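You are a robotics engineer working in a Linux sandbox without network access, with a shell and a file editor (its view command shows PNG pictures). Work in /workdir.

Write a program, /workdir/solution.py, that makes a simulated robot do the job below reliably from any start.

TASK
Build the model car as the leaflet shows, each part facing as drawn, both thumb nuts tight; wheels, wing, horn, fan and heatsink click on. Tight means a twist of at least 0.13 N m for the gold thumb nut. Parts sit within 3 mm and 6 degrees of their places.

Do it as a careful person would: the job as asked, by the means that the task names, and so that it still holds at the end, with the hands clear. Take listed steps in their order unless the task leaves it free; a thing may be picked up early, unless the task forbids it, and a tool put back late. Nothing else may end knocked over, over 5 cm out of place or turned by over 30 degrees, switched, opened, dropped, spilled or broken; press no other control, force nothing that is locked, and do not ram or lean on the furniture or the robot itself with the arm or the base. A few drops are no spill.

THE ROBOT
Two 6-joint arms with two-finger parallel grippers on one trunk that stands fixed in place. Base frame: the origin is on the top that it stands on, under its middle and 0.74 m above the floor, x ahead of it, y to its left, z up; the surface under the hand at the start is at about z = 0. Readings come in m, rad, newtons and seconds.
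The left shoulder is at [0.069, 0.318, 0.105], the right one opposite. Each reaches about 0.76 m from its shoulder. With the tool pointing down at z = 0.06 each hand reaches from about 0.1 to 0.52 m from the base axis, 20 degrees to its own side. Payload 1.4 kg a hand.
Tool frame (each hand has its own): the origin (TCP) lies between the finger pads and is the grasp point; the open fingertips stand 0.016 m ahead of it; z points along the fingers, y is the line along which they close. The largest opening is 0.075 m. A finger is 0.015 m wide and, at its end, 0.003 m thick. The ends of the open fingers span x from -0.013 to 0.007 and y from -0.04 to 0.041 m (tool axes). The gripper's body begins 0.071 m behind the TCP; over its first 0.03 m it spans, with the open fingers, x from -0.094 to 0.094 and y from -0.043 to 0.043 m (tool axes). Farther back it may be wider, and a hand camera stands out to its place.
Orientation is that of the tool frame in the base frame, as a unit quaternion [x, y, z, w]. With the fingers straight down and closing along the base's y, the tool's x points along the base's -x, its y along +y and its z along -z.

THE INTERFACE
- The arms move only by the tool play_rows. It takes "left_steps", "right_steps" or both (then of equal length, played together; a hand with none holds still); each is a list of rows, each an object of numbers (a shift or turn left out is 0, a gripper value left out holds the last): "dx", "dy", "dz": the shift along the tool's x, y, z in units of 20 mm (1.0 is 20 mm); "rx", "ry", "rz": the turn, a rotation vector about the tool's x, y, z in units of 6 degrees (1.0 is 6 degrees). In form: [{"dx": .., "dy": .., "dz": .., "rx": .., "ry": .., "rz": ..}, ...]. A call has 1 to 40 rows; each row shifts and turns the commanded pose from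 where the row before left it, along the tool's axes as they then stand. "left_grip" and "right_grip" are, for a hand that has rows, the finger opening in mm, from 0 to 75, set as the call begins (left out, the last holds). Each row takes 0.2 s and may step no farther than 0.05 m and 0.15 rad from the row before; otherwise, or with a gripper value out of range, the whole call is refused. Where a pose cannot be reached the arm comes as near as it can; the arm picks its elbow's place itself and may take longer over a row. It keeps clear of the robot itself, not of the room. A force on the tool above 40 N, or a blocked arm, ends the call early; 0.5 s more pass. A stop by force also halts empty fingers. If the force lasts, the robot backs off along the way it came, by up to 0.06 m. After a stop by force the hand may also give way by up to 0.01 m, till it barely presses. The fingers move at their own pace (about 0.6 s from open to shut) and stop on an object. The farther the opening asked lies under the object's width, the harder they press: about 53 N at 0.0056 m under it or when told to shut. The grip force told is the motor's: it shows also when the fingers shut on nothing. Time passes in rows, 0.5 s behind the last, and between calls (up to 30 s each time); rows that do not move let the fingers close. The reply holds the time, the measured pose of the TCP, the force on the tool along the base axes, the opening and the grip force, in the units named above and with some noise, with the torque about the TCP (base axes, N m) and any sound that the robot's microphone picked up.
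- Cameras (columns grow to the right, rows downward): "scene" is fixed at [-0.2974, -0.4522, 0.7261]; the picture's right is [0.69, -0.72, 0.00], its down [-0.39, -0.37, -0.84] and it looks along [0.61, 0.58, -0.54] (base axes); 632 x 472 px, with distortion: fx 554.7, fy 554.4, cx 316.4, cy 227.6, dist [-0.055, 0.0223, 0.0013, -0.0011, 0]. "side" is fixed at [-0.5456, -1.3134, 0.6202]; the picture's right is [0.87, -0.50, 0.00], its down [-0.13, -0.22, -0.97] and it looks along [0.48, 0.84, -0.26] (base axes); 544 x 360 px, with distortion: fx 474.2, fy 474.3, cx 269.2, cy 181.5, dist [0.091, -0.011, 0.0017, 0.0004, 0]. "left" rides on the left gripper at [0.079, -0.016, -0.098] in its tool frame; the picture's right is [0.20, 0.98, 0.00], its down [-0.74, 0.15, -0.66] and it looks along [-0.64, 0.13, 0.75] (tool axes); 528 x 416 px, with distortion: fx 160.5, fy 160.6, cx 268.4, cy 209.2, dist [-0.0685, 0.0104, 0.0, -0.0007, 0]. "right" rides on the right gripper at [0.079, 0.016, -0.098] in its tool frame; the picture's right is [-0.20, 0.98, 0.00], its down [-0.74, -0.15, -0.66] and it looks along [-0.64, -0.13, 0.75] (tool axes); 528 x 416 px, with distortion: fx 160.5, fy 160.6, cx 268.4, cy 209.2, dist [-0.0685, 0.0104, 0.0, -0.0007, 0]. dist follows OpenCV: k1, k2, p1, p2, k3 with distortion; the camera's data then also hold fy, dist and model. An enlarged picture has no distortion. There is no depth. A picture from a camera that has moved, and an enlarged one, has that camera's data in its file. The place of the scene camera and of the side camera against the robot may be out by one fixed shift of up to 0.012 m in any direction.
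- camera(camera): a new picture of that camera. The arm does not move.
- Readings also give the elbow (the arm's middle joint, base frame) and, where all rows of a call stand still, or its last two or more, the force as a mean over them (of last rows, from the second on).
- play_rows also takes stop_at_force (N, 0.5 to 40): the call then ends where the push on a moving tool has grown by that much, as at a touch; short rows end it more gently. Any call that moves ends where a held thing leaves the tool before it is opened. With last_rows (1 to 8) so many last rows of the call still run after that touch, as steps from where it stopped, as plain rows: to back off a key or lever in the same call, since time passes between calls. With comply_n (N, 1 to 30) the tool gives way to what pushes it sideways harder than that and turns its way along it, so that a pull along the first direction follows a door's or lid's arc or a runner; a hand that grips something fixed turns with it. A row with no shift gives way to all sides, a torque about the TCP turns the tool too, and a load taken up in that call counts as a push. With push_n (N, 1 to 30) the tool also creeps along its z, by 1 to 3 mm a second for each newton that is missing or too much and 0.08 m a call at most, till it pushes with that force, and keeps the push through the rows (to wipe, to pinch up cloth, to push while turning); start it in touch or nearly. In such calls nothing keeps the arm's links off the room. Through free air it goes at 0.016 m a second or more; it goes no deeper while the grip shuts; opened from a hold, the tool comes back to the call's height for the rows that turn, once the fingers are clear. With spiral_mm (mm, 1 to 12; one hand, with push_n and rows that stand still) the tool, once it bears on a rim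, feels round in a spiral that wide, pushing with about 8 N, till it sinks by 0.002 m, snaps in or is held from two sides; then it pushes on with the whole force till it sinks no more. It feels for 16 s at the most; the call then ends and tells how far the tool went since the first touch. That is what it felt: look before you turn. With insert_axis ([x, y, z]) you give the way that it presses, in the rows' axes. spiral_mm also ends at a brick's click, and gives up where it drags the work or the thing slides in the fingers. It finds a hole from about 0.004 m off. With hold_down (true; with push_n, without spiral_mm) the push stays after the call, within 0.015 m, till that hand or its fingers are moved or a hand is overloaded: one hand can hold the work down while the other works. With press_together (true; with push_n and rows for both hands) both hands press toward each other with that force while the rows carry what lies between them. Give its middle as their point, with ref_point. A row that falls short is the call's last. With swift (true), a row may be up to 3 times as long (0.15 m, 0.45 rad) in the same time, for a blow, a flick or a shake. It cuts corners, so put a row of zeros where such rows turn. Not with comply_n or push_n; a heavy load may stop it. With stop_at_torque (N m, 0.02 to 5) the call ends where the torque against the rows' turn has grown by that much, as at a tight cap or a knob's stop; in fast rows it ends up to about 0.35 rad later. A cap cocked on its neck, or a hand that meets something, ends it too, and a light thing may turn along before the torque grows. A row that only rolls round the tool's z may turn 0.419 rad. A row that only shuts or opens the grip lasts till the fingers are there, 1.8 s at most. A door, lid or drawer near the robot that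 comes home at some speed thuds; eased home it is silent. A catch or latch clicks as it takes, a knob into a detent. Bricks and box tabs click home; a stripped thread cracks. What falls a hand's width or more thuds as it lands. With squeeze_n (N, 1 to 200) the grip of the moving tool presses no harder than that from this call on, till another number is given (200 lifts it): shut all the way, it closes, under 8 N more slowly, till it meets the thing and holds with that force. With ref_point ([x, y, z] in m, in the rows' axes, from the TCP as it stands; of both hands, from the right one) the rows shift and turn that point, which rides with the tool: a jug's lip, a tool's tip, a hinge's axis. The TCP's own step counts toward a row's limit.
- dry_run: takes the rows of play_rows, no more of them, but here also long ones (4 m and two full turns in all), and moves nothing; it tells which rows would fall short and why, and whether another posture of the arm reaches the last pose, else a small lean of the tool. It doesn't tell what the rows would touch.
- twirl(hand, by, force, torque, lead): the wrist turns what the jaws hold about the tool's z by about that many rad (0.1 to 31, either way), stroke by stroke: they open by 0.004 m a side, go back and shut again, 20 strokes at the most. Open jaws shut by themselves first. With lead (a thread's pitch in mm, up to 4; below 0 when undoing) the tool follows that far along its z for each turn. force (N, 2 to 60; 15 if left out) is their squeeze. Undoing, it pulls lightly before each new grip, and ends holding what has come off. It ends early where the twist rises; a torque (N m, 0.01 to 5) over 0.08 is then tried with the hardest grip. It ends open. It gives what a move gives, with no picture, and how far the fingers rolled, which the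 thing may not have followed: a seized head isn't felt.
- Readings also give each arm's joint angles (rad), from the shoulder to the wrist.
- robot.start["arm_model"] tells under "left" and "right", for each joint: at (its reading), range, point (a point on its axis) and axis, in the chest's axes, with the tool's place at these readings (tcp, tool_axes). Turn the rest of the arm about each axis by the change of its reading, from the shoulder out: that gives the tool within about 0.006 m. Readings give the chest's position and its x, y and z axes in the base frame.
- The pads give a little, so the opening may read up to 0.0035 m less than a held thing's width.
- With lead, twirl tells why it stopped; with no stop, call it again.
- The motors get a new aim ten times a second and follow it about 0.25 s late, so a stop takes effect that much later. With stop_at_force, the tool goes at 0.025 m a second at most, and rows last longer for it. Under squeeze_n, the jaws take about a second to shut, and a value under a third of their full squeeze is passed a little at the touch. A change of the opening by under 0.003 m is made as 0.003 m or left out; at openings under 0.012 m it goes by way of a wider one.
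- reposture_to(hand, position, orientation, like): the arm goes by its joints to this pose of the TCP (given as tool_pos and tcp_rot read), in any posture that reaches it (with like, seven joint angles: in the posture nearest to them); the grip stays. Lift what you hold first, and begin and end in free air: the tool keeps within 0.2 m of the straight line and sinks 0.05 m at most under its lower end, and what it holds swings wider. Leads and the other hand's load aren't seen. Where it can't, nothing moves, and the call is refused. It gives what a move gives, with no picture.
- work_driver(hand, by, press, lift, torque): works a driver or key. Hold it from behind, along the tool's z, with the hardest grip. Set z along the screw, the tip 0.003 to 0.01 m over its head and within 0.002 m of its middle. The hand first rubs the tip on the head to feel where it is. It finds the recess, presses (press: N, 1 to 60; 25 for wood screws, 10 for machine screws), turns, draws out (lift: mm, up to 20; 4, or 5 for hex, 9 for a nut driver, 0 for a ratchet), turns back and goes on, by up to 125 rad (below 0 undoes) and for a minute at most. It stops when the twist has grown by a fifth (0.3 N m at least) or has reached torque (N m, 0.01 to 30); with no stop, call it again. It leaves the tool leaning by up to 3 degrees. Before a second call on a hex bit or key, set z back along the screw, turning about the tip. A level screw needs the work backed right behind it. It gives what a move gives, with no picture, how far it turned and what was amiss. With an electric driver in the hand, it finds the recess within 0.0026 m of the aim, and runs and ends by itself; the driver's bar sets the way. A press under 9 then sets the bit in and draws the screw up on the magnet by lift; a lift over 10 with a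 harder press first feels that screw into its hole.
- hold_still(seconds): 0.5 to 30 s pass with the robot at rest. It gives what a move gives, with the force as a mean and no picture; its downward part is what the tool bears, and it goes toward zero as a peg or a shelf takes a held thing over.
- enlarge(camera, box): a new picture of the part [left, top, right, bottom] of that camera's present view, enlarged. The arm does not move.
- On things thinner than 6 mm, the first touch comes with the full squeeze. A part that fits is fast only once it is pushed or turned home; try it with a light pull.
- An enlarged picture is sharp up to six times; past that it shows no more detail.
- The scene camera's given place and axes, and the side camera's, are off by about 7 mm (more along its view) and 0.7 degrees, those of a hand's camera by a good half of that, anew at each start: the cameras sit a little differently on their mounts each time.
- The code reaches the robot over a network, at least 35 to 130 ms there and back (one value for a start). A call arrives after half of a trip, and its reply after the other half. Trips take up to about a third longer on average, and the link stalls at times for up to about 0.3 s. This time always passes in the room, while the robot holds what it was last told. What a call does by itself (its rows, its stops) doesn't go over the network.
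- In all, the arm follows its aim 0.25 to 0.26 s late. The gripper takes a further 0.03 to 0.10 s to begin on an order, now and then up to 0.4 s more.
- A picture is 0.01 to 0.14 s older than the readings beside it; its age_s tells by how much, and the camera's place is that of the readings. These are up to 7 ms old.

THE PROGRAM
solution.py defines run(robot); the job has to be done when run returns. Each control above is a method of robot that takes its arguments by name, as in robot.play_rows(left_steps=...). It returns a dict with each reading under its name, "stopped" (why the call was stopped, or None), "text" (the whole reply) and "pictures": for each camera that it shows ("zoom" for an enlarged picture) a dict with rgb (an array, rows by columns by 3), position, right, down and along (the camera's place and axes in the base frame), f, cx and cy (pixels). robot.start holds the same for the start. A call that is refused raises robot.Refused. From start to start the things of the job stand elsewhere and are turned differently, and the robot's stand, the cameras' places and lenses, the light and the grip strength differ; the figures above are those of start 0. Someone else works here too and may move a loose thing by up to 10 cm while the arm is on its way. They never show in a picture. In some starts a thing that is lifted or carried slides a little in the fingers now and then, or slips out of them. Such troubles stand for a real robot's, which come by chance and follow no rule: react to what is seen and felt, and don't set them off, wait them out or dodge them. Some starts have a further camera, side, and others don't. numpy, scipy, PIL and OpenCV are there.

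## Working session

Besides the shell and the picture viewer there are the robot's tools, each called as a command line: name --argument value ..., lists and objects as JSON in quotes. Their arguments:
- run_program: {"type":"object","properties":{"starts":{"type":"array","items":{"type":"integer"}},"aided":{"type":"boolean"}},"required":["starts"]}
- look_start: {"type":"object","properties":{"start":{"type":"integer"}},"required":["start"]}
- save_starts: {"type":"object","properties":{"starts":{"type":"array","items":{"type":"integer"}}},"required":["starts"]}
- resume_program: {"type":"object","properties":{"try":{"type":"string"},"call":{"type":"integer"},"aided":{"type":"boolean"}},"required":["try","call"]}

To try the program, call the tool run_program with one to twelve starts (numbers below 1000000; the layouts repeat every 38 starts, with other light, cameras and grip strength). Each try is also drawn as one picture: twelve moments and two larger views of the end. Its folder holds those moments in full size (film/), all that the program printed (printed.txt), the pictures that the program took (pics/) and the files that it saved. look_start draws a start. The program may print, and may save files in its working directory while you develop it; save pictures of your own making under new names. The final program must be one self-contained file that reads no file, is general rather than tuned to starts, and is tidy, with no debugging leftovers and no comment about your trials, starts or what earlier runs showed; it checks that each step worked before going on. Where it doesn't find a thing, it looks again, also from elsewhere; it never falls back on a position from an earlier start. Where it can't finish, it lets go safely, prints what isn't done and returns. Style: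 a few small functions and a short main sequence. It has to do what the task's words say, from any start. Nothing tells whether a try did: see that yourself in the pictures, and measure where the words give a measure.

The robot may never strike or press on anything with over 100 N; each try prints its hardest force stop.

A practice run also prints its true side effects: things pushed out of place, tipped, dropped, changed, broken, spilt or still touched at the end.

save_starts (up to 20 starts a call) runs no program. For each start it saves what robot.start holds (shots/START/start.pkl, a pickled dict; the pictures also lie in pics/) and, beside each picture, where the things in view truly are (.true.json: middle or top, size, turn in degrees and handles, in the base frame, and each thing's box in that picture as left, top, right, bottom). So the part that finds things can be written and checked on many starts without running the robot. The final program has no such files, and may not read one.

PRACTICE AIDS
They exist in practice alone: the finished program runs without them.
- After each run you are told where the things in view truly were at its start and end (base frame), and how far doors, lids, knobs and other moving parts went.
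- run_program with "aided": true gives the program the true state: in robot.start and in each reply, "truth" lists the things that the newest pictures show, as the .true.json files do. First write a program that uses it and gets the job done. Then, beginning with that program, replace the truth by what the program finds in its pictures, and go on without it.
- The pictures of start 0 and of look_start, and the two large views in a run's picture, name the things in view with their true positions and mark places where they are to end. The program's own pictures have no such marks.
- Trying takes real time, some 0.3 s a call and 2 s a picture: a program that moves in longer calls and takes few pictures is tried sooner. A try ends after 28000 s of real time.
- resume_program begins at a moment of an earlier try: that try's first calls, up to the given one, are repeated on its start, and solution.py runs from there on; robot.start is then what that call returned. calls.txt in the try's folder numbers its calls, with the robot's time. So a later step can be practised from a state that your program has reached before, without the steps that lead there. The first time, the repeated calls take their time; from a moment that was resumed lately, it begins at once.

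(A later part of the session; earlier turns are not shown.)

```bash
cd /workdir; cat dev/src/40* dev/src/45* dev/src/50*
```

```text
# ---------------------------------------------------------------- pictures

GAMMA = 1.6


def logarithm(tones):
    return np.log(tones ** (1 / GAMMA) + 15)


class Picture:
    """One picture with its lens and the camera's pose in the world."""

    def __init__(self, data, pose):
        self.pose, self.lens = pose, np.array(data.get("dist", np.zeros(5)), float)
        self.focal = np.array([data["f"], data.get("fy", data["f"])])
        self.centre = np.array([data["cx"], data["cy"]]) - 0.5
        self.rgb, self.size, self.blurred = data["rgb"], np.array(data["rgb"].shape[1::-1]), (None, None)

    def pixels(self, points):
        local = (points - self.pose[:3, 3]) @ self.pose[:3, :3]
        flat = local[..., :2] / np.maximum(local[..., 2:], 1)
        if self.lens.any():
            (k1, k2, p1, p2, _), r2 = self.lens, (flat ** 2).sum(-1, keepdims=True)
            flat = flat * (1 + k1 * r2 + k2 * r2 ** 2 + 2 * (flat @ [p2, p1])[..., None]) + r2 * [p2, p1]
        return np.clip(flat * self.focal + self.centre, -1e4, 1e4)

    def rays(self, pixels):
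        matrix = np.r_[np.c_[np.diag(self.focal), self.centre], [[0, 0, 1]]]
        flat = cv2.undistortPointsIter(np.reshape(pixels, (-1, 1, 2)).astype(float), matrix, self.lens, None, None,
                                       (cv2.TERM_CRITERIA_COUNT, 20, 0))[:, 0]
        return np.c_[flat, np.ones(len(flat))] @ self.pose[:3, :3].T

    def on_level(self, pixels, height):
        rays = self.rays(pixels)
        return self.pose[:3, 3] + rays * (height - self.pose[2, 3]) / np.minimum(rays[:, 2:], -1e-3)

    def inside(self, pixels, border=2):
        return ((pixels > border) & (pixels < self.size - 1 - border)).all(-1)

    def tones(self, blur=0.6):
        if self.blurred[0] != blur:
            self.blurred = blur, cv2.GaussianBlur(self.rgb.astype(np.float32) ** GAMMA, (0, 0), blur)
        return self.blurred[1]


def sample(image, pixels):
    pixels = pixels.astype(np.float32)
    return cv2.remap(image, pixels[..., 0], pixels[..., 1], cv2.INTER_LINEAR, borderMode=cv2.BORDER_REPLICATE)


def edge_points(body, eye, spacing):
    """Points and tangents, in the body's frame, along the edges that face the eye; and how far a fillet sets each back."""
    ends, insets = [], []
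    for solid in body.solids:
        facing = (solid.normals @ eye > solid.levels)[solid.sides]
        brink = facing[:, 0] != facing[:, 1]
        shown = np.where(solid.smooth, brink, facing.any(1))
        ends.append(solid.ends[shown])
        insets.append(np.zeros((shown.sum(), 3)))
        if solid.fillet:
            corner = solid.normals[solid.sides[shown]].sum(1)
            aside = np.cross(*(ends[-1] - eye).swapaxes(0, 1))
            out = np.where(brink[shown, None], aside * (aside * corner).sum(1, keepdims=True), corner)
            insets[-1] = solid.fillet * (unit(out) - 2 * corner / (corner ** 2).sum(1, keepdims=True))
    ends, insets = np.concatenate(ends), np.concatenate(insets)
    spans = ends[:, 1] - ends[:, 0]
    marks = np.r_[0, np.cumsum(norm(spans, axis=1) / norm(ends.mean(1) - eye, axis=1))]
    places = np.arange(spacing / 2, marks[-1], spacing)
    k = np.searchsorted(marks, places) - 1
    return ends[k, 0] + spans[k] * ((places - marks[k]) / np.diff(marks)[k])[:, None], unit(spans[k]), insets[k]


class Outline:
    """The edges that a thing at some pose should show in a picture, and the change of colour across each."""

    def __init__(self, picture, body, pose, others=(), spacing=4.0):
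        eye = picture.pose[:3, 3]
        local, tangents, insets = edge_points(body, carry(inv(pose), [eye])[0], spacing / picture.focal[0])
        keep = picture.inside(picture.pixels(carry(pose, local)), 4)
        local, tangents, insets = local[keep], tangents[keep] @ pose[:3, :3].T, insets[keep]
        rays = carry(pose, local) - eye
        aside = unit(np.cross(rays, tangents)) * norm(rays, axis=1)[:, None] / picture.focal[0]
        scene = [(body, pose), *others]
        reach, paints, normals = (np.split(part, 3) for part in cast(scene, eye, np.r_[rays, rays + aside, rays - aside]))
        change = contrast(paints[1], paints[2])
        alike = ((normals[1] * normals[2]).sum(1) > 0.8) & (paints[1] == paints[2])
        keep = (reach[0] > 1 - 0.4 / norm(rays, axis=1)) & ~alike
        keep &= (np.minimum(reach[1], reach[2]) > 1 - 12 / norm(rays, axis=1)) & (paints[1] != "skip") & (paints[2] != "skip")
        self.picture, self.local, self.change = picture, (local + insets)[keep], change[keep]
        points, plain = carry(pose, self.local), ~self.change.any(1)
        self.pixels, self.counts = picture.pixels(points), np.where(plain, min(1, 0.6 * (~plain).sum() / (plain.sum() + 1) + 0.1), 1)
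        along = unit(picture.pixels(points + 0.1 * tangents[keep]) - self.pixels)[:, ::-1] * (1, -1)
        self.normals = along * np.sign(((picture.pixels(points + aside[keep]) - self.pixels) * along).sum(1))[:, None]

    def offsets(self, pose):
        """How far each edge lies from its first place, across itself, with the thing at that pose."""
        return ((self.picture.pixels(carry(pose, self.local)) - self.pixels) * self.normals).sum(-1)

    def peaks(self, pitch, half=9):
        """Where across each edge, in steps of so many pixels, the picture has one like it, and how clearly."""
        places = np.arange(-half - 1, half + 2) * pitch
        lines = self.pixels[:, None] + self.normals[:, None] * places[:, None]
        tones, side = self.picture.tones(0.6 * pitch), self.normals[:, None, ::-1] * (pitch, -pitch)
        tones = sum(sample(tones, lines + k * side) for k in (-1, 0, 1)) / 3
        slope = logarithm(tones[:, 2:]) - logarithm(tones[:, :-2])
        strength, steep = self.strength(slope) * self.picture.inside(lines[:, 1:-1], 1), norm(tones[:, 2:] - tones[:, :-2], axis=2)
        before, here, after = steep[:, :-2], steep[:, 1:-1], steep[:, 2:]
        top = (here > before) & (here >= after)
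        nudge = np.where(top, (after - before) / (2 * (2 * here - before - after) + 1e-9), 0)
        return places[2:-2] + nudge * pitch, top * clearness(strength[:, 1:-1])

    def strength(self, slope):
        expected = np.maximum(np.einsum("nsc,nc->ns", slope, self.change), 0)
        return np.where(self.change.any(1)[:, None], expected, 0.6 * norm(slope, axis=2))


def clearness(strength):
    return strength ** 2 / (strength ** 2 + 0.15 ** 2)


def contrast(paints, other_paints):
    """The direction in which the colour changes between paints; zero where it can't be told."""
    names, index = np.unique(np.r_[paints, other_paints], return_inverse=True)
    first, second = np.split(np.log(np.array([PAINTS[name] for name in names], float).reshape(-1, 3) + 15)[index], 2)
    light = (first - second).mean(1, keepdims=True)
    change = np.nan_to_num(first - second - np.clip(light, -0.5, 0.5))
    return unit(change) * (norm(change, axis=1, keepdims=True) > 0.2)


def fit(picture, body, pose, prior, others=(), pitches=(2, 1), spacing=4.0):
    """Moves a thing till its edges match the picture. Gives its pose, what the picture tells about each
    small motion in its own frame, and the share of edges that were found."""
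    guess, trust, told, share = pose, inv(prior), np.zeros((6, 6)), 0.0
    probes = np.diag([0.1] * 3 + [0.001] * 3)
    for pitch in pitches:
        outline = Outline(picture, body, pose, others, spacing * max(1, pitch / 2))
        if len(outline.local) < 12:
            return guess, np.zeros((6, 6)), 0.0
        places, weights = outline.peaks(pitch)
        slopes = (outline.offsets(pose @ motion(probes)) / probes.diagonal()[:, None]).T
        noise = max(1, outline.counts.sum() / 25) * (0.5 * pitch) ** 2
        for width in pitch * np.array([4, 3, 3, 2, 2, 1.5, 1.5, 1, 1, 0.8, 0.8]):
            misses = places - outline.offsets(pose)[:, None]
            votes = weights * np.exp(-0.5 * (misses / width) ** 2)
            votes *= outline.counts[:, None] / (votes.sum(1, keepdims=True) + 0.15)
            told = slopes.T @ (slopes * votes.sum(1, keepdims=True)) / noise
            pull = slopes.T @ (votes * misses).sum(1) / noise - trust @ step_of(inv(guess) @ pose)
            pose = pose @ motion(np.linalg.solve(told + trust, pull))
        share = np.average((weights * (np.abs(misses) < 1.2 * pitch)).max(1), weights=outline.counts)
    return pose, told, share


def search(picture, body, poses, radius, others=()):
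    """Slides a thing level, by up to that radius, from each of these poses to where its edges match best."""
    eye, middle = picture.pose[:3, 3], body.middle
    scale = picture.focal[0] / ((carry(poses[0], [middle])[0] - eye) @ picture.pose[:3, 2])
    pitch = max(1.0, scale * max(radius / 12, np.median(body.high - body.low) / 25))
    tones = cv2.resize(logarithm(picture.tones(0.7 * pitch)), None, fx=1 / pitch, fy=1 / pitch, interpolation=cv2.INTER_AREA)
    slopes = np.pad(np.gradient(2 * tones, axis=(1, 0)), ((0, 0), (16, 16), (16, 16), (0, 0)))
    half = min(14, int(radius * scale / pitch) + 1)
    steps = np.array(list(itertools.product(range(-half, half + 1), repeat=2)))
    found = []
    for pose in poses:
        outline = Outline(picture, body, pose, others, 2.5 * pitch)
        if len(outline.local) >= 12:
            u, v = ((outline.pixels[:, None] + 0.5) // pitch + steps + 16).astype(int).transpose(2, 0, 1)
            slope = slopes[0, v, u] * outline.normals[:, :1, None] + slopes[1, v, u] * outline.normals[:, 1:, None]
            scores = np.average(clearness(outline.strength(slope)), 0, outline.counts)
            point = carry(pose, [middle])
            there = picture.on_level(picture.pixels(point) + pitch * steps[scores.argmax()], point[0, 2])
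            found.append((scores.max(), shift(*(there - point)[0]) @ pose))
    return sorted(found, key=lambda entry: -entry[0])


import time, os, pickle  #DEV
np.set_printoptions(precision=2, suppress=True, linewidth=220)  #DEV
DEG, DEVS = np.array([1, 1, 1, 57.296, 57.296, 57.296]), dict(n=0, t=0, calls=0, file=None, save=True)  #DEV
def log(*a):  #DEV
    if DEVS["file"] is None: DEVS["file"] = open("log.txt", "w") if "runs" in os.getcwd() else __import__("sys").stdout  #DEV
    __import__("builtins").print(f"[{DEVS['calls']} t{DEVS['t']:.0f} c{time.process_time():.0f}]", *[round(float(x), 2) if isinstance(x, (float, np.floating)) else x for x in a], file=DEVS["file"], flush=True)  #DEV
def show(tag, picture, body=None, pose=None, others=(), more=()):  #DEV
    if not DEVS["save"]: return  #DEV
    im = (255 * (picture.rgb[..., ::-1] / 255.) ** .75).astype(np.uint8).copy()  #DEV
    for (b, p, ot), col in zip(([(body, pose, others)] if body else []) + list(more), [(0, 255, 0), (255, 0, 255), (0, 255, 255)] * 9):  #DEV
        o = Outline(picture, b, p, ot, 4)  #DEV
        for u in o.pixels: im[int(round(u[1])), int(round(u[0]))] = col  #DEV
    DEVS["n"] += 1; name = f"v{DEVS['n']:03d}_{tag}".replace(" ", "_"); cv2.putText(im, name, (3, 12), 0, .42, (0, 255, 255), 1); cv2.imwrite(name + ".jpg", im, [1, 92])  #DEV
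    pickle.dump(dict(png=cv2.imencode(".png", picture.rgb)[1], pose=picture.pose, lens=picture.lens, focal=picture.focal, centre=picture.centre, at=pose, extra=[(k if k else b, q) for b, q in others for k in [{id(TABLE): 'TABLE', id(CHASSIS): 'CHASSIS', id(RACKS): 'RACKS', id(ROD_RACK): 'ROD_RACK', id(ROOM): 'ROOM'}.get(id(b), getattr(b, 'name', None))]]), open(name + ".pkl", "wb"))  #DEV
def note_reply(arm, options, before=None, chunk=None):  #DEV
    if DEVS['save'] and before is not None: pickle.dump(dict(call=DEVS['calls'], arm=arm.name, before=before, cmd=solve(chunk), q=arm.q, options=options, load=arm.load and arm.load.name, force=arm.reply[arm.name + '_contact_force'], stopped=arm.reply['stopped']), open('trace.pkl', 'ab'))  #DEV
    r = arm.reply; DEVS["t"] = r["time_s"]  #DEV
    odd = [l for l in r["text"].split("\n") if l and not l.startswith(("left_", "right_", "time_s", "chest", "left joints", "right joints"))]  #DEV
    if odd or r["stopped"]: log("  NOTE", arm.name, r["stopped"], odd, "F", r[arm.name + "_contact_force"])  #DEV
def note_settle(arm, goal):  #DEV
    if DEVS.get("settle"): log("    settle", (arm.tool - goal)[:3, 3], gap(arm.tool, goal)[1])  #DEV
def checkpoint(cell, tag):  #DEV
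    if DEVS["save"]: pickle.dump(cell, open(f"ck{DEVS['calls']:04d}_{tag}.pkl".replace(" ", "_"), "wb"))  #DEV
# ---------------------------------------------------------------- the arms

FINGER = [(16, -1, 7, -0.2, 2.9), (-7.2, -24.5, 6, 0.3, 7.1), (-55.6, -69, 7.8, 3.9, 25.3)]  # z, x from, x to, y from, y to
PALM = box(-44, 0, 104, 118, -86, -56, "skip") + rod(-44, 0, 32, -185, -86, "skip")
WRIST_BALLS = np.array([(-65, 0, 0, 46), (0, 0, -20, 42), (-40, 0, -60, 46), (0, 0, -74, 48)])
FORE_BALLS = np.array([(0, 0, 0, 55), (-35, 0, 45, 55), (-25, 0, 100, 48), (-15, 0, 150, 45), (-8, 0, 200, 45)])
UPPER_BALLS = np.array([(0, 0, 150, 45), (0, 0, 210, 48)])
HOME = np.array([0, -0.6, 1.3, 1.15, 0, 0])
FLAWS = np.r_[25, 20, 10, rad([0.6, 1, 1.5]), 1.5, 1, 2.5, rad([0.5] * 3), rad([0.7, 0.7, 4, 0.8, 2.5]), rad([0.3, 0.2, 0.3, 0.3])]
BASE, HAND, OFFSETS, SAGGING = slice(0, 6), slice(6, 12), slice(12, 17), slice(17, 21)
STIFFNESS = np.array([80, 80, 80, 10, 10, 10])  # N m/rad
DRAG = np.array([2, 6, 4.5, 5, 3.5, 3]) / 1000  # how far friction keeps each joint behind its command
SAG, PLAY, JITTER = rad([0.45, 0.05, 0.3, -0.4]), rad(0.12), spread(0.3, 0.3, 0.3, 0.08, 0.08, 0.08)


def fingers(opening, paint="skip"):
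    rings = [np.array([(x0, y0, z), (x1, y0, z), (x1, y1, z), (x0, y1, z)]) + (0, opening / 2, 0) for z, x0, x1, y0, y1 in FINGER]
    return [Solid(a * (1, side, 1), b * (1, side, 1), paint) for a, b in zip(rings, rings[1:]) for side in (1, -1)]


def hand_balls():
    """Balls that fill the hand: x, y, z, radius, and how each follows the opening."""
    balls = []
    for z in 14.4, 10, 4, -3, -12, -23, -36, -50:
        x0, x1, y0, y1 = (np.interp(-z, -np.array(FINGER)[:, 0], np.array(FINGER)[:, k]) for k in range(1, 5))
        radius = (y1 - y0) / 2
        for x in np.linspace(x0 + radius, x1 - radius, 2 + int((x1 - x0) / (3 * radius + 3))):
            balls += [(x, side * (y0 + radius), z, radius + 0.03 * (14 - z), side / 2) for side in (1, -1)]
    balls += [(x, y, -74, 18, 0) for x in (-83, -57, -32, -7) for y in (-32, 0, 32)]
    balls += [(-44, 0, z, 35, 0) for z in (-105, -140)] + [(83, 0, -103, 22, 0), (50, 0, -118, 19, 0), (15, 0, -118, 19, 0)]
    return np.array(balls)


HAND_BALLS = hand_balls()


def hand_at(opening, balls=HAND_BALLS):
    return balls[:, :3] + np.multiply.outer(opening, np.outer(balls[:, 4], (0, 1, 0)))


def camera_pose(data):
    pose = shift(*1000 * np.asarray(data["position"]))
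    pose[:3, :3] = Rotation.from_matrix(np.c_[data["right"], data["down"], data["along"]]).as_matrix()
    return pose


LIMBS = [Body(solids) for solids in (box(0, 0, 100, 100, -40, UPPER + 50, "skip"), box(-20, 0, 130, 100, -50, FORE + 45, "skip"),
                                     box(-30, 0, 160, 90, -120, 45, "skip"), PALM + fingers(20) + box(50, 0, 110, 70, -135, -80, "skip"))]


class Arm:
    """One arm. Its readings are off, so it keeps a model of its flaws that it learns from pictures of the chassis."""

    def __init__(self, robot, name):
        self.robot, self.name, self.sign = robot, name, np.array([-1, 1, 1, 1, -1, -1] if name == "left" else [1] * 6)
        axes = 1000 * (np.array(robot.start["arm_model"][name]["point"]) + robot.start["chest position"])
        self.foot = self.base = shift(*axes[0, :2], axes[1, 2])
        self.trim, self.holding, self.snapped, self.held, self.felt = HERE, None, False, 0.0, None
        self.q, self.slack, self.load, self.grasp, self.shunned = np.zeros(6), 0.0, None, None, []
        self.take(robot.start)
        self.command, self.opening = self.reading, self.width
        self.mount = inv(self.foot @ self.reading) @ camera_pose(robot.start["pictures"][name])
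        self.lens = {key: value for key, value in robot.start["pictures"][name].items()}
        self.flaws, self.doubt, self.sightings = np.zeros(len(FLAWS)), np.diag(FLAWS ** 2), []
        self.belief = self.flaws, inv(self.doubt)
        self.balls = HAND_BALLS.copy()
        self.balls[-3:, 1] = self.mount[1, 3] * np.array([1, 0.6, 0.3])

    def take(self, reply):
        """Takes over the readings of a reply."""
        angles = (np.array(reply[self.name + "_joint angles"])[[0, 1, 3, 4, 5, 6]] - [0, 0, 0, 0, np.pi / 2, 0]) * self.sign
        self.reading = links(angles)[3]
        self.reading[:3, 3] = 1000 * np.array(reply[self.name + "_tool_pos"]) - self.foot[:3, 3]
        q = solve(self.reading)
        q = q if np.abs(q - angles).max() < 0.004 else angles
        self.slack, self.q = np.clip(self.slack - (q[0] - self.q[0]), -PLAY, PLAY), q
        self.reply, self.width = reply, 1000 * reply[self.name + "_width"]
        for sound in re.findall(r"\b(snap|pop)\b", reply.get("text", "")):
            self.snapped = sound == "snap"

    # ---- where things truly are

    @staticmethod
    def errors(q, flaws):
        """True joint angles less their readings: fixed offsets, and the sag under the arm's weight."""
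        upper, fore, wrist, tool = links(q)
        elbow, heel, hand = (norm(frame[..., :2, 3], axis=-1) for frame in (fore, wrist @ shift(z=-WRIST), tool @ shift(-44, 0, -90)))
        loads = np.stack([(hand + 0.8 * heel + 0.8 * elbow) / 1000, (hand + 0.8 * heel - 1.8 * elbow) / 500, (hand - heel) / 150,
                          np.sin(q[..., 4])], -1)
        return np.r_[0, flaws[OFFSETS]] + loads * (SAG + flaws[SAGGING]) @ np.eye(4, 6, 1)

    def frames(self, q, flaws=None):
        """The links and the tool in the world, at these readings."""
        flaws = self.flaws if flaws is None else flaws
        *frames, tool = (self.trim @ self.base @ motion(flaws[BASE]) @ frame for frame in links(q + self.errors(q, flaws)))
        return *frames, tool @ motion(flaws[HAND])

    def joints(self, tool, margin=0.01):
        """The readings at which the tool is truly at these poses; NaN where it can't get."""
        true = solve(inv(self.trim @ self.base @ motion(self.flaws[BASE])) @ tool @ inv(motion(self.flaws[HAND])))
        q = true - self.errors(true - np.r_[0, self.flaws[OFFSETS]], self.flaws)
        return np.where(((q > LOWEST + margin) & (q < HIGHEST - margin)).all(-1, keepdims=True), q, np.nan)

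    def nearest(self, tool):
        """The readings that bring the tool to a pose or, if that is just out of reach, close to it."""
        q = self.joints(tool, -0.25)
        if not np.isnan(q[0]):
            found = least_squares(lambda q: step_of(inv(tool) @ self.frames(q)[3]) * (1, 1, 1, 50, 50, 50),
                                  np.clip(q, LOWEST + 0.011, HIGHEST - 0.011), bounds=(LOWEST + 0.01, HIGHEST - 0.01), max_nfev=8)
            if norm(found.fun) < 6:
                return found.x
        raise Trouble(f"the {self.name} arm can't reach that far")

    @property
    def posture(self):
        return self.q + [self.slack, 0, 0, 0, 0, 0]

    @property
    def tool(self):
        return self.frames(self.posture)[3]

    def sensitivity(self, q):
        """How each flaw moves the camera, in the world's axes."""
        back = inv(self.frames(q)[3])
        return np.stack([step_of(self.frames(q, self.flaws + 1e-4 * probe)[3] @ back) / 1e-4 for probe in np.eye(len(FLAWS))], -1)

    def camera_doubt(self):
        slopes, to_world = self.sensitivity(self.posture), adjoint(self.tool @ self.mount)
        return slopes @ self.doubt @ slopes.T + to_world @ JITTER @ to_world.T

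    def learn(self, camera, told):
        """Adds where a picture shows the camera to be, and fits the flaws to all such pictures."""
        self.trim, to_world = HERE, adjoint(camera)
        self.sightings.append((self.posture, camera, inv(inv(told + 1e-9 * np.eye(6)) + to_world @ JITTER @ to_world.T)))
        postures, cameras, trusts = (np.array(column) for column in zip(*self.sightings))
        slopes, (believed, trust) = self.sensitivity(postures), self.belief
        for round_ in range(4):
            misses = step_of(cameras @ inv(self.frames(postures)[3] @ self.mount))
            weights = trusts / (1 + np.einsum("ni,nij,nj->n", misses, trusts, misses) / 12 * (round_ > 0))[:, None, None]
            weighted = slopes.swapaxes(1, 2) @ weights
            self.doubt = inv((weighted @ slopes).sum(0) + trust)
            self.flaws = self.flaws + self.doubt @ (np.einsum("nij,nj->i", weighted, misses) - trust @ (self.flaws - believed))
        self.trim = camera @ inv(self.tool @ self.mount)

    def allow_for_play(self, times=1):
        """Sums up the pictures so far, and allows that the chassis has since shifted on its stand."""
        into_base = adjoint(inv(self.base))
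        self.doubt[BASE, BASE] += times ** 2 * into_base @ spread(0.7, 1.2, 0, 0, 0, 0.25) @ into_base.T
        self.belief, self.sightings = (self.flaws, inv(self.doubt)), []

    def room(self, q, scene, opening, load=np.zeros((0, 3))):
        """How far each ball of the hand, of its load (points in the tool's frame) and of the arm stays from a scene."""
        upper, fore, wrist, tool = self.frames(q)
        groups = [(tool, hand_at(opening, self.balls), self.balls[:, 3]), (tool, load, np.full(load.shape[-2], 0.5))]
        groups += [(frame, balls[:, :3], balls[:, 3]) for frame, balls in ((wrist, WRIST_BALLS), (fore, FORE_BALLS), (upper, UPPER_BALLS))]
        centres = np.concatenate([carry(frame, points) for frame, points, _ in groups], -2)
        radii, held = np.concatenate([radii for _, _, radii in groups]), len(self.balls) + load.shape[-2]
        room = clearance(scene, centres, radii)
        local = carry(inv(upper), centres[..., :held, :])
        local[..., 2] -= np.clip(local[..., 2], 0, UPPER)
        room[..., :held] = np.minimum(room[..., :held], norm(local, axis=-1) - radii[:held] - np.where(radii[:held] < 15, 56, 44))
        return room

    def cargo(self):
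        return carry(inv(self.grasp), self.load.skin) if self.load else np.zeros((0, 3))

    def bulk(self):
        """The arm where it rests while the other one works."""
        return zip(LIMBS, self.frames(HOME if self.holding is None else self.holding))

    def hand(self):
        """What the hand hides from its own camera."""
        return Body(fingers(self.width) + PALM), self.tool

    # ---- moving

    def rows(self, poses):
        steps = step_of(inv(np.r_[[self.command], poses[:-1]]) @ poses) / np.repeat([20, rad(6)], 3)
        return {self.name + "_steps": [dict(zip(("dx", "dy", "dz", "rx", "ry", "rz"), map(float, step))) for step in steps]}

    def allows(self, tool):
        """Whether the robot's own guard lets the hand come to a pose."""
        q = self.joints(tool)
        above = np.r_[q[0], HOME[1:]]
        postures = np.r_[np.linspace(self.q, above, 9)[1:], np.linspace(above, q, 9)[1:]]
        return "last pose" not in self.robot.dry_run(**self.rows(links(postures)[3]))["text"]

    def play(self, postures, grip=None, **options):
        """Plays rows through these readings. Tells whether they all ran."""
        poses = links(np.array(postures))[3] if len(postures) else self.command[None]
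        if grip is not None:
            self.opening = options[self.name + "_grip"] = float(np.clip(grip, 0, 75))
        for chunk in np.array_split(poses, 1 + (len(poses) - 1) // 40):
            before = self.q  #DEV
            self.take(self.robot.play_rows(**self.rows(chunk), **options))
            self.command = chunk[-1]
            note_reply(self, options, before, chunk)  #DEV
            halted = self.reply["stopped"] or "out of reach" in self.reply["text"]
            if halted:
                self.command = self.reading
            if self.load and self.width < self.held / 2:
                part, self.load = self.load, None
                part.lose(self.tool[:3, 3])
                raise Trouble(f"the {part.name} has slipped out of the fingers")
            if halted:
                return False
        return True

    def through(self, corners):
        """Postures, a row apart, that lead by the joints from the command through these corners."""
        postures, last = [], solve(self.command)
        for corner in corners:
            samples = links(np.linspace(last, corner, 11))[3]
            far, turned = gap(samples[:-1], samples[1:])
            count = 1 + int(10 * max(far.max() / 32, turned.max() / 7.5))
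            postures += [*np.linspace(last, corner, count + 1)[1:], corner]
            last = corner
        return postures

    def swing(self, corners, grip=None):
        self.trim = HERE
        if not self.play(self.through(corners)[:-1], grip):
            raise Trouble(f"the {self.name} arm was stopped on its way")
        self.restate(self.command)

    def loaded(self, q, spot, force):
        """The command at which the soft joints, held at a posture, press a spot of the tool's frame with just that force."""
        points = carry(self.frames(q + np.eye(7, 6, -1) / 1000)[3], [spot])[:, 0]
        return np.clip(q + (points[1:] - points[0]) @ force / STIFFNESS, LOWEST + 0.01, HIGHEST - 0.01)

    def bear(self, point, force):
        return self.play(self.through([self.loaded(self.q, carry(inv(self.tool), [point])[0], force)]))

    def restate(self, command):
        """Gives a pose close by outright: rows only add to the last command, and a push or a stop shifts that."""
        pose = self.foot @ command
        try:
            self.take(self.robot.reposture_to(hand=self.name, position=list(pose[:3, 3] / 1000), like=self.reply[self.name + "_joint angles"],
                                              orientation=list(Rotation.from_matrix(pose[:3, :3]).as_quat())))
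            self.command = command
        except self.robot.Refused as refusal:
            log("  REFUSED", refusal)  #DEV
            self.command = self.reading

    def steps(self, goal, pace):
        """Poses of the tool along a straight line to a goal."""
        start = self.tool
        far, turned = gap(start, goal)
        return start @ motion(np.linspace(0, step_of(inv(start) @ goal), 2 + int(max(far / pace, turned / 4)))[1:])

    def line(self, goal, pace):
        tools = self.steps(goal, pace)
        return np.array([self.nearest(tool) if np.isnan(q[0]) else q for tool, q in zip(tools, self.joints(tools))])

    def slide(self, goal, pace=10.0, **options):
        postures = self.line(goal, pace)
        return self.play(postures + DRAG * np.clip((postures[-1] - self.q) / 0.004, -1, 1), **options)

    def settle(self, goal, within=0.5, tries=8, free=(0, 0, 1)):
        """Nudges the command till the joints' friction has let the tool come to a pose; along one way it may be further off."""
        for _ in range(tries):
            miss = (self.tool - goal)[:3, 3]
            note_settle(self, goal)  #DEV
            if norm(miss - 0.6 * (miss @ free) * np.array(free)) < within and gap(self.tool, goal)[1] < 0.6 + within:
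                return
            target = self.line(goal, 100)[-1]
            if not self.play([target + 0.7 * (solve(self.command) - target) + 0.7 * np.clip(target - self.posture, -0.02, 0.02)]):
                return

    def ease(self, goal, pace=9.0):
        """Goes to a pose by stages, so that the hand doesn't stray, nor press on if something is in its way."""
        for tool in self.steps(goal, pace):
            self.slide(tool, 4.5)
            if gap(self.tool, tool)[0] > 3.5: log("    ease", (self.tool - tool)[:3, 3])  #DEV
            if gap(self.tool, tool)[0] > (10 if self.load else 5.5):
                raise Trouble(f"something is in the way of the {self.name} hand")
            self.settle(tool, 1.2, 2, (0, 0, 0))

    def grip(self, opening, **options):
        self.play([], opening, **options)

    # ---- seeing

    def picture(self, point=None, radius=None):
        """A picture from the hand; with a point, an enlarged one of the ball round it."""
        camera = self.tool @ self.mount
        if point is None:
            return Picture(self.robot.camera(camera=self.name)["pictures"][self.name], camera)
        wide = Picture(self.lens, camera)
        corners = wide.pixels(point + radius * unit(np.array(list(itertools.product((-1, 0, 1), repeat=3)))))
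        zoom = np.clip((wide.size / np.ptp(corners, axis=0)).min(), 1.1, 5)
        corner = np.clip((corners.min(0) + corners.max(0) - wide.size / zoom) / 2, 0, wide.size - wide.size / zoom)
        frame = [int(value) for value in np.r_[corner, corner + wide.size / zoom]]
        return Picture(self.robot.enlarge(camera=self.name, box=frame)["pictures"]["zoom"], camera)

    def find_fingers(self):
        """Corrects the camera's place on the hand by where it sees the open fingers."""
        picture, body = self.picture(carry(self.tool, [(0, 0, -4)])[0], 42), Body(fingers(self.width, "black"))
        backdrop = (Body(box(0, 0, 2000, 2000, 200, 210, "table")), self.tool)
        guesses = [fit(picture, body, self.tool @ shift(*offset), spread(5, 5, 5, 0.03, 0.03, 0.03), [backdrop], (4, 2))[0]
                   for offset in np.r_[5 * np.eye(3), -5 * np.eye(3)]]
        pose, _, share = max((fit(picture, body, guess, spread(2, 2, 2, 0.2, 0.2, 0.2), [backdrop], (1, 1)) for guess in guesses),
                             key=lambda result: result[2])
        log("fingers", self.name, share, step_of(inv(self.tool) @ pose) * DEG); show("fingers", picture, body, pose, [backdrop])  #DEV
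        if share > 0.4:
            self.mount = inv(pose) @ picture.pose
        return share > 0.4
```

```bash
cd /workdir; cat dev/src/60* dev/src/70*
```

```text
# ---------------------------------------------------------------- the bench as the robot knows it

TRUNK = Body(rod(0, 0, 62, 0, 65, "skip") + rod(0, 0, 40, 65, 700, "skip"))
FOOT = Body(box(-35, 0, 84, 212, 0, 10, "skip") + box(-30, 0, 94, 176, 0, 57, "skip") + box(-28, 0, 100, 70, 0, 108, "skip"))
WORKING = np.array([0, 0.45, 1.3, 1.4, 0, 0])
LIFTS = [(-8, 0, 4), (0, -10, 4), (-16, 0, 8), (-20, 12, 4), (-12, -12, 12), (-30, 10, 10), (-40, 25, 0), (-35, 0, 20)]


class Cell:
    def __init__(self, robot):
        self.robot, self.arms, self.parts = robot, [Arm(robot, "left"), Arm(robot, "right")], kit()
        self.strap = next(part for part in self.parts if part.name == "strap")
        self.random, self.mounts, self.bench, self.rod_rack, self.busy = np.random.default_rng(0), HERE, HERE, HERE, None

    def robot_body(self):
        return [(TRUNK, self.mounts)] + [(FOOT, arm.base @ shift(*arm.flaws[:2], -arm.foot[2, 3])) for arm in self.arms]

    def scene(self, arm, *without):
        """Everything that an arm could run into or that could be in its view, but these parts."""
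        other = self.arms[arm is self.arms[0]]
        parts = [(part.body, part.pose) for part in self.parts if part.pose is not None and part not in without and part is not arm.load]
        return [(TABLE, HERE), (CHASSIS, HERE), (RACKS, self.bench), (ROD_RACK, self.rod_rack), (ROOM, self.bench), *self.robot_body(), *other.bulk(), *parts]

    def view(self, arm, *without):
        """The scene, with the arm's own hand and load."""
        load = [(arm.load.body, arm.tool @ inv(arm.grasp))] if arm.load and arm.load not in without else []
        return self.scene(arm, *without) + [arm.hand()] + load

    def route(self, arm, goal, opening, extra=(), margin=14.0):
        """Postures by which an arm gets to a goal without touching anything; with a smaller margin if it has to be."""
        scene, load = self.scene(arm) + list(extra), arm.cargo()
        ends = np.array([arm.q, goal])
        spare, places = arm.room(ends, scene, opening, load), arm.frames(ends)[3]

        def free(start, end):
            postures = np.linspace(start, end, 3 + int(np.abs(end - start) @ (550, 550, 400, 250, 200, 130) / 20))
            far, turned = gap(places[:, None], arm.frames(postures)[3])
            allowed = np.minimum(spare, spare.min(1, keepdims=True) + 4)[:, None] - 1 + 0.2 * (far + turned)[..., None]
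            return (arm.room(postures, scene, opening, load) > np.minimum(allowed.min(0), margin)).all()

        if free(*ends):
            return [goal]
        trees = [[arm.q]], [[goal]]
        for attempt, side in itertools.product(range(70), (0, 1)):
            if attempt < len(LIFTS):
                path, step = trees[side][0], np.r_[0, rad(LIFTS[attempt]), 0, 0]
            else:
                path = trees[side][self.random.integers(len(trees[side]))]
                step = (HOME - path[-1]) * self.random.uniform(0, 0.5, 6) + self.random.normal(0, 0.15, 6)
            path = path + [np.clip(path[-1] + step, LOWEST + 0.03, HIGHEST - 0.03)]
            if free(*path[-2:]):
                trees[side].append(path)
                for other in sorted(trees[1 - side], key=lambda other: norm(other[-1] - path[-1]))[:4]:
                    if free(path[-1], other[-1]):
                        return (other + path[::-1] if side else path + other[::-1])[1:]
        if margin < 4:
            raise Trouble(f"no free way for the {arm.name} arm")
        return self.route(arm, goal, opening, extra, margin - 5.5)

    def make_way(self, arm):
        """Sends the other arm home, unless it holds the car down."""
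        other = self.arms[arm is self.arms[0]]
        if np.abs(other.q - HOME).max() > 0.1 and other.holding is None:
            other.swing(self.route(other, HOME, other.opening))

    def travel(self, arm, goal, opening=None, extra=()):
        self.make_way(arm)
        self.busy, width = arm, arm.width if opening is None else max(arm.width, opening)
        arm.swing(self.route(arm, goal, width, extra), opening)

    def roomy(self, arm, tool, way, opening):
        """The first pose along a way at which the hand and its load are well clear of everything, or else the best."""
        tools = shift(*np.outer(way, range(0, 60, 6))) @ tool
        postures = arm.joints(tools, -0.02)
        count = np.argmax(np.r_[np.isnan(postures[:, 0]), True])
        if not count:
            return tool
        rooms = arm.room(postures[:count], self.scene(arm), opening, arm.cargo()).min(1)
        rooms[np.minimum.accumulate(rooms) < min(1, rooms[0] - 2)] = -np.inf
        return tools[np.argmax(np.minimum(rooms, 13) - np.arange(count) / 9)]

    def approach(self, arm, tool, way, opening=None):
        """Takes the hand to a pose, at last straight against a way."""
        start = self.roomy(arm, tool, way, arm.width if opening is None else opening)
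        self.travel(arm, arm.nearest(start), opening)
        if gap(start, tool)[0] > 1:
            arm.slide(tool)

    def withdraw(self, arm, way):
        goal = self.roomy(arm, arm.tool, way, arm.width)
        if gap(arm.tool, goal)[0] > 1:
            arm.slide(goal)

    def back_off(self, arm):
        """Takes the empty hand away from what it was at: back along its fingers, then up."""
        self.withdraw(arm, -arm.tool[:3, 2])
        self.withdraw(arm, UP)

    def sight(self, arm, picture, roughly=False):
        """Sets a picture's pose right by the chassis in it, and lets the arm learn from that."""
        others, guesses = [entry for entry in self.view(arm) if entry[0] is not CHASSIS], [HERE]
        if roughly:
            eye = picture.pose
            tipped = [eye @ turn("x", angle) @ inv(eye) for angle in rad([0, 3.5, -3.5])[:1 if arm.sightings else 3]]
            guesses += [pose for _, pose in search(picture, CHASSIS, tipped, 20 if arm.sightings else 45, others[:1])]
        doubt = arm.camera_doubt() * 2
        pose, told, share = max((fit(picture, CHASSIS, guess, doubt, others, (3, 2, 1) if roughly else (2, 1)) for guess in guesses),
                                key=lambda result: result[2])
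        log("  sight", arm.name, share, "tcp off", step_of(inv(arm.tool) @ inv(pose) @ arm.tool) * DEG)  #DEV
        if roughly or share < 0.38: show("sight", picture, CHASSIS, pose, others)  #DEV
        if share < 0.38 and not roughly:
            guesses = [HERE] + [pose for _, pose in search(picture, CHASSIS, turn("z", rad([0, -2, 2])), 22, others)]
            needed, wider = max(0.48, share + 0.18), doubt + spread(3, 4, 0, 0, 0, 1)
            pose, told, share = max((fit(picture, CHASSIS, guess, wider, others, (4, 2, 1)) for guess in guesses), key=lambda result: result[2])
            log("  PUSHED?", share, step_of(pose) * DEG)  #DEV
            if share < needed:
                return
            self.follow(shift(*pose[:2, 3]) @ turn("z", step_of(pose)[5]))
        if share > (0.45 if roughly else 0.38):
            picture.pose = inv(pose) @ picture.pose
            arm.learn(picture.pose, told)

    def follow(self, pose):
        """Takes the world frame along with the chassis, which has been pushed to a pose."""
        self.mounts, self.bench, self.rod_rack = inv(pose) @ np.array([self.mounts, self.bench, self.rod_rack])
        for arm in self.arms:
            arm.base = inv(pose) @ arm.base
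            arm.allow_for_play(2)
        for part in self.parts:
            if part.pose is not None and not part.placed:
                part.pose = inv(pose) @ part.pose

    def viewpoints(self, arm, targets, reach, floor, count=25):
        """Free postures, with all of the arm above some floor, from which the hand's camera is aimed at one of these
        points; and which of the points it then sees."""
        draw, n = self.random.uniform, 1500
        aims = targets[self.random.integers(len(targets), size=n)]
        heading = np.arctan2(*(aims - arm.base[:3, 3]).T[1::-1])
        tools = turn("z", heading) @ turn("y", rad(draw(115, 195, n))) @ turn("x", rad(draw(-40, 40, n))) @ turn("z", rad(draw(-100, 100, n)))
        cameras = tools @ arm.mount
        rays = unit(np.c_[draw(-0.3, 0.3, n), draw(-0.8, -0.4, n), np.ones(n)]) * draw(*reach, (n, 1))
        tools[:, :3, 3] = aims - cameras[:, :3, 3] - np.einsum("nij,nj->ni", cameras[:, :3, :3], rays)
        postures = arm.joints(tools)
        postures = postures[~np.isnan(postures[:, 0])][:10 * count]
        scene = self.scene(arm)
        postures = postures[arm.room(postures, scene + [layer(floor)], 75).min(1, initial=20) >= 19][:count]
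        hand, found = Body(fingers(75) + PALM), []
        for q in postures:
            tool = arm.frames(q)[3]
            found.append((q, visible(Picture(arm.lens, tool @ arm.mount), targets, scene + [(hand, tool)], 1.3 * reach[1])))
        return found


def layer(height):
    """The space up to some height, to keep out of while it is not known what lies on the bench."""
    return Body(box(0, 0, 2000, 3000, 0, height, "skip")), HERE


def visible(picture, points, scene, reach):
    rays = points - picture.pose[:3, 3]
    seen = picture.inside(picture.pixels(points), 18) & (norm(rays, axis=1) < reach) & (unit(rays) @ picture.pose[:3, 2] > 0.45)
    seen[seen] = cast(scene, picture.pose[:3, 3], rays[seen])[0] > 0.99
    return seen


def chassis_in(data):
    """Where a picture shows the chassis in the base frame, and how clearly."""
    picture, table = Picture(data, camera_pose(data)), [(TABLE, shift(400))]
    guesses = [shift(x, y) for x in (280, 400) for y in range(-240, 601, 120)]
    found = [entry for guess in guesses for entry in search(picture, CHASSIS, [guess], 70, table)]
    fits = [fit(picture, CHASSIS, pose, spread(12, 12, 6, 0.6, 0.6, 2), table, (3, 2, 1)) for _, pose in sorted(found, key=lambda entry: -entry[0])[:3]]
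    return max(((share, pose) for pose, _, share in fits), key=lambda entry: entry[0], default=(0, HERE))


def get_bearings(cell):
    """Folds the arms, finds the chassis, and lets each arm learn its flaws by looking at it from many postures."""
    share, pose = chassis_in(cell.robot.start["pictures"]["scene"])
    for arm in cell.arms:
        arm.swing([arm.q + rad([0, -12, -2, 0, 0, 0]), np.r_[arm.q[0], HOME[1:]], HOME], 75)
    for camera in cell.robot.start["pictures"]:
        if share < 0.33:
            share, pose = chassis_in(cell.robot.camera(camera=camera)["pictures"][camera])
    log("chassis", share, step_of(pose) * DEG)  #DEV
    if share < 0.33:
        raise Trouble("the chassis is nowhere to be seen")
    cell.mounts = inv(shift(*pose[:2, 3]) @ turn("z", step_of(pose)[5]))
    for arm in cell.arms:
        arm.base = cell.mounts @ arm.foot
    marks = np.array([(x, y, DECK + 9.0) for x in (-45, 0, 45) for y in range(-180, 181, 45)])
    for arm in cell.arms:
        arm.base, steady = cell.mounts @ arm.foot, False
        for _ in range(12):
            floor = 85 if arm.sightings else 125
            views = cell.viewpoints(arm, marks, (190 if arm.sightings else 260, max(330, norm(arm.base[:2, 3]) - 300)), floor)
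            if not views or len(arm.sightings) >= 7:
                break
            q = max(views, key=lambda view: view[1].sum() * min([2.5] + [norm((view[0] - old[0]) * (2, 1, 1, 1, 2, 1)) for old in arm.sightings]))[0]
            cell.travel(arm, q, extra=[layer(floor - 20)])
            steady = steady or arm.find_fingers()
            cell.sight(arm, arm.picture(np.array([0, 0, DECK]), 140), roughly=len(arm.sightings) < 4)
        cell.mounts = shift(*(arm.frames(WORKING)[3] - arm.base @ links(WORKING)[3])[:2, 3]) @ cell.mounts
        log("mounts", step_of(inv(cell.mounts)) * DEG)  #DEV
        log("flaws", arm.name, arm.flaws * np.r_[DEG, DEG, [57.3] * 9])  #DEV


# ---------------------------------------------------------------- finding the parts

HUES = dict(green=(-175, -116), lime=(-116, -85), yellow=(-88, -56), orange=(-54, -10), red=(-14, 22), purple=(30, 90), blue=(100, 165))
SHADES = dict(dark=(0, 0.46), grey=(0.17, 0.62), metal=(0.36, 0.9))
TINTS = dict(black="dark", foam="grey", steel="metal", gold="yellow", rotor="orange", **{name: name for name in HUES})
NEAR, FAR = np.array([-385, -520, -50]), np.array([345, 510, 200])  # corners of the stretch of bench to be searched
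SIGHT = 330


def tints(rgb):
    """Which of these colours, given as shares of the bench's own, have each tint."""
    tones, value = np.log(rgb + 0.06), rgb.max(-1)
    colour = tones[..., 0] - tones[..., 1] + 1j * (tones[..., 2] - tones[..., 1])
    hue, strength = np.angle(colour, deg=True), np.abs(colour)
    masks = {name: (strength > 0.33) & (hue > low) & (hue < high) for name, (low, high) in HUES.items()}
    masks.update({name: (strength < 0.28) & (value > low) & (value < high) for name, (low, high) in SHADES.items()})
    masks["metal"] |= (strength < 0.28) & (value > 1.15)
    return masks


def bare_bench(picture, scene):
    """Where a picture should show nothing but the bench. Notes the colour that the bench has there."""
    grid = np.mgrid[1:picture.size[1]:4, 1:picture.size[0]:4][::-1].transpose(1, 2, 0)
    bare = (cast(scene, picture.pose[:3, 3], picture.rays(grid))[1] == "table").reshape(grid.shape[:2])
    bare = cv2.erode(cv2.resize(bare.astype(np.uint8), tuple(picture.size), interpolation=cv2.INTER_NEAREST), np.ones((5, 5))) > 0
    colours = picture.rgb[bare] if bare.sum() > 500 else picture.rgb.reshape(-1, 3)
    picture.white = np.median(colours[colours.sum(1) >= np.median(colours.sum(1))], 0)
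    return bare


def suspects(picture, scene):
    """Sharp blots of colour on the bench that nothing known accounts for: their tint and their place in the picture."""
    bare, found = bare_bench(picture, scene), []
    steep = cv2.morphologyEx(logarithm(picture.tones()), cv2.MORPH_GRADIENT, np.ones((3, 3))).max(2) > 0.2
    masks = tints(picture.rgb / picture.white)
    for tint in *HUES, "dark", "grey":
        mask = cv2.morphologyEx((masks[tint] & bare & (steep | (tint != "grey"))).astype(np.uint8), cv2.MORPH_CLOSE, np.ones((5, 5) if tint == "grey" else (3, 3)))
        _, _, stats, middles = cv2.connectedComponentsWithStats(mask)
        for area, pixel in zip(stats[1:, cv2.CC_STAT_AREA], middles[1:]):
            point = picture.on_level(pixel, 8)
            far = norm(point - picture.pose[:3, 3])
            size = area * (far / picture.focal[0]) ** 2
            if far < SIGHT and picture.inside(pixel, 10) and not outside(point, NEAR, FAR)[0] and area > 5 and size > (20 if tint in HUES else 120):
                found.append((tint, pixel))
    return found


def showing(picture, part, pose, others):
    """Points of a picture at which a part should show, its paint at each, and what share of the part they are."""
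    corners = picture.pixels(carry(pose, part.body.corners))
    grid = np.stack(np.meshgrid(*np.linspace(corners.min(0), corners.max(0), 36).T), -1).reshape(-1, 2)
    eye, rays = picture.pose[:3, 3], picture.rays(grid)
    reach, paints, _ = cast([(part.body, pose)], eye, rays)
    shown = picture.inside(grid) & (reach < cast(others, eye, rays)[0])
    return grid[shown], paints[shown], shown.sum() / max(1, np.isfinite(reach).sum())


def likeness(picture, part, pose, others):
    """How well a picture has a part's colours where they should be; less if little of the part is in view."""
    pixels, paints, share = showing(picture, part, pose, others)
    if len(pixels) < 20:
        return 0.0
    masks = tints(sample(picture.rgb, pixels[None])[0] / picture.white)
    proper = {paint: masks[TINTS[paint]][paints == paint] for paint in TINTS if (paints == paint).sum() > 8}
    least = min((hits.mean() / 0.38 for hits in proper.values() if len(hits) > 0.015 * len(paints)), default=1)
    plain = np.concatenate([hits for paint, hits in proper.items() if paint != "rotor"] + [[0.5]])
    return plain.mean() ** 2 * min(1, least) * min(1, 0.4 + share)


def recognise(picture, part, point, radius, others, bonus=0.0):
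    """The likeliest pose of a part that lies near a point of the bench, and how well it matches."""
    yaws = np.arange(0, 359 / len(part.folds), 360 / (24 if part.body.radius < 45 else 48))
    poses = shift(*point[:2]) @ turn("z", rad(yaws)) @ shift(*-part.body.middle[:2])
    best = 0.0, None
    for _, guess in search(picture, part.body, poses, radius, others)[:4]:
        pose, _, share = fit(picture, part.body, guess, spread(4, 4, 1.2, 0.3, 0.3, 8), others, (3, 2, 1), 6)
        if (clearance(others[1:], carry(pose, part.skin), 0) < 0).mean() < 0.2:
            best = max(best, (share * likeness(picture, part, pose, others), pose), key=lambda entry: entry[0])
    return best[0] + bonus, best[1]


def examine(cell, arm):
    """Looks closely at whatever the hand's camera shows that could be a missing part. Gives the picture, and the places
    that are worth another look."""
    wide, leads = arm.picture(), []
    show("wide", wide)  #DEV
    for tint, pixel in suspects(wide, cell.view(arm)):
        parts = {part.name: part for part in cell.parts if part.pose is None and tint in part.tints}.values()
        others, point = cell.view(arm), wide.on_level(pixel, 8)[0]
        if not parts or cast(others, wide.pose[:3, 3], wide.rays(pixel))[1][0] != "table":
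            continue
        picture = arm.picture(point, 20 + 1.2 * max(part.body.radius for part in parts))
        bare_bench(picture, others)
        results = [(*recognise(picture, part, wide.on_level(pixel, part.body.middle[2])[0], 14 + 0.4 * part.body.radius, others), part)
                   for part in parts]
        match, pose, part = max(results, key=lambda result: result[0])
        log("  suspect", tint, point, [(r[2].name, round(float(r[0]), 2)) for r in results], step_of(pose) * DEG if match else ""); show(f"{tint}_{part.name}_{match:.2f}", picture, part.body if match else None, pose, others)  #DEV
        if match > 0.28:
            part.pose = pose
        elif match > 0.13 or tint in HUES:
            leads.append(point)
    return wide, leads


def survey(cell, wanted, near=None):
    """Looks over the bench, first near a point if one is given, till the wanted parts are found."""
    points = np.array([(x, y, 8.0) for x in range(NEAR[0], FAR[0], 20) for y in range(NEAR[1], FAR[1], 20)])
    points = points[clearance([(CHASSIS, HERE), (RACKS, HERE), (ROD_RACK, HERE), (ROOM, HERE), *cell.robot_body()], points, 0) > 2]
    worth, chances = np.where(outside(points, CHASSIS.low, CHASSIS.high) < 30, 3.0, 1.0), np.full(len(points), 3.0)
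    if near is not None:
        worth *= 1 + 30 * np.exp(-norm(points - near, axis=1) / 80)
    for _ in range(45):
        if all(part.pose is not None for part in wanted):
            return
        targets = cell.random.choice(len(points), 400, p=worth / worth.sum())
        views = [(arm, q, seen) for arm in cell.arms for q, seen in cell.viewpoints(arm, points[targets], (120, SIGHT / 1.3), 42, 20)]
        if not views:
            continue
        arm, q, _ = max(views, key=lambda view: view[2].sum() * (1 if view[0] is cell.busy else 0.7))
        worth[targets[~np.any([seen for _, _, seen in views], 0)]] *= 0.7
        try:
            cell.travel(arm, q, 75, [layer(42)])
        except Trouble:
            continue
        wide, leads = examine(cell, arm)
        seen = visible(wide, points, cell.view(arm), SIGHT - 10)
        log("view", arm.name, seen.sum(), worth[seen].sum() / worth.sum(), (worth > 0.9).sum(), [part.name for part in wanted if part.pose is None])  #DEV
        worth[seen] *= 0.03
        close = (norm(points[:, None] - np.reshape(leads, (-1, 3)), axis=2) < 25).any(1)
        worth[close] = np.maximum(worth[close], 1.5 * chances[close])
        chances[close] -= 1
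    if any(part.pose is None for part in wanted[:1]):
        raise Impasse(f"the {wanted[0].name} is nowhere to be seen")
```

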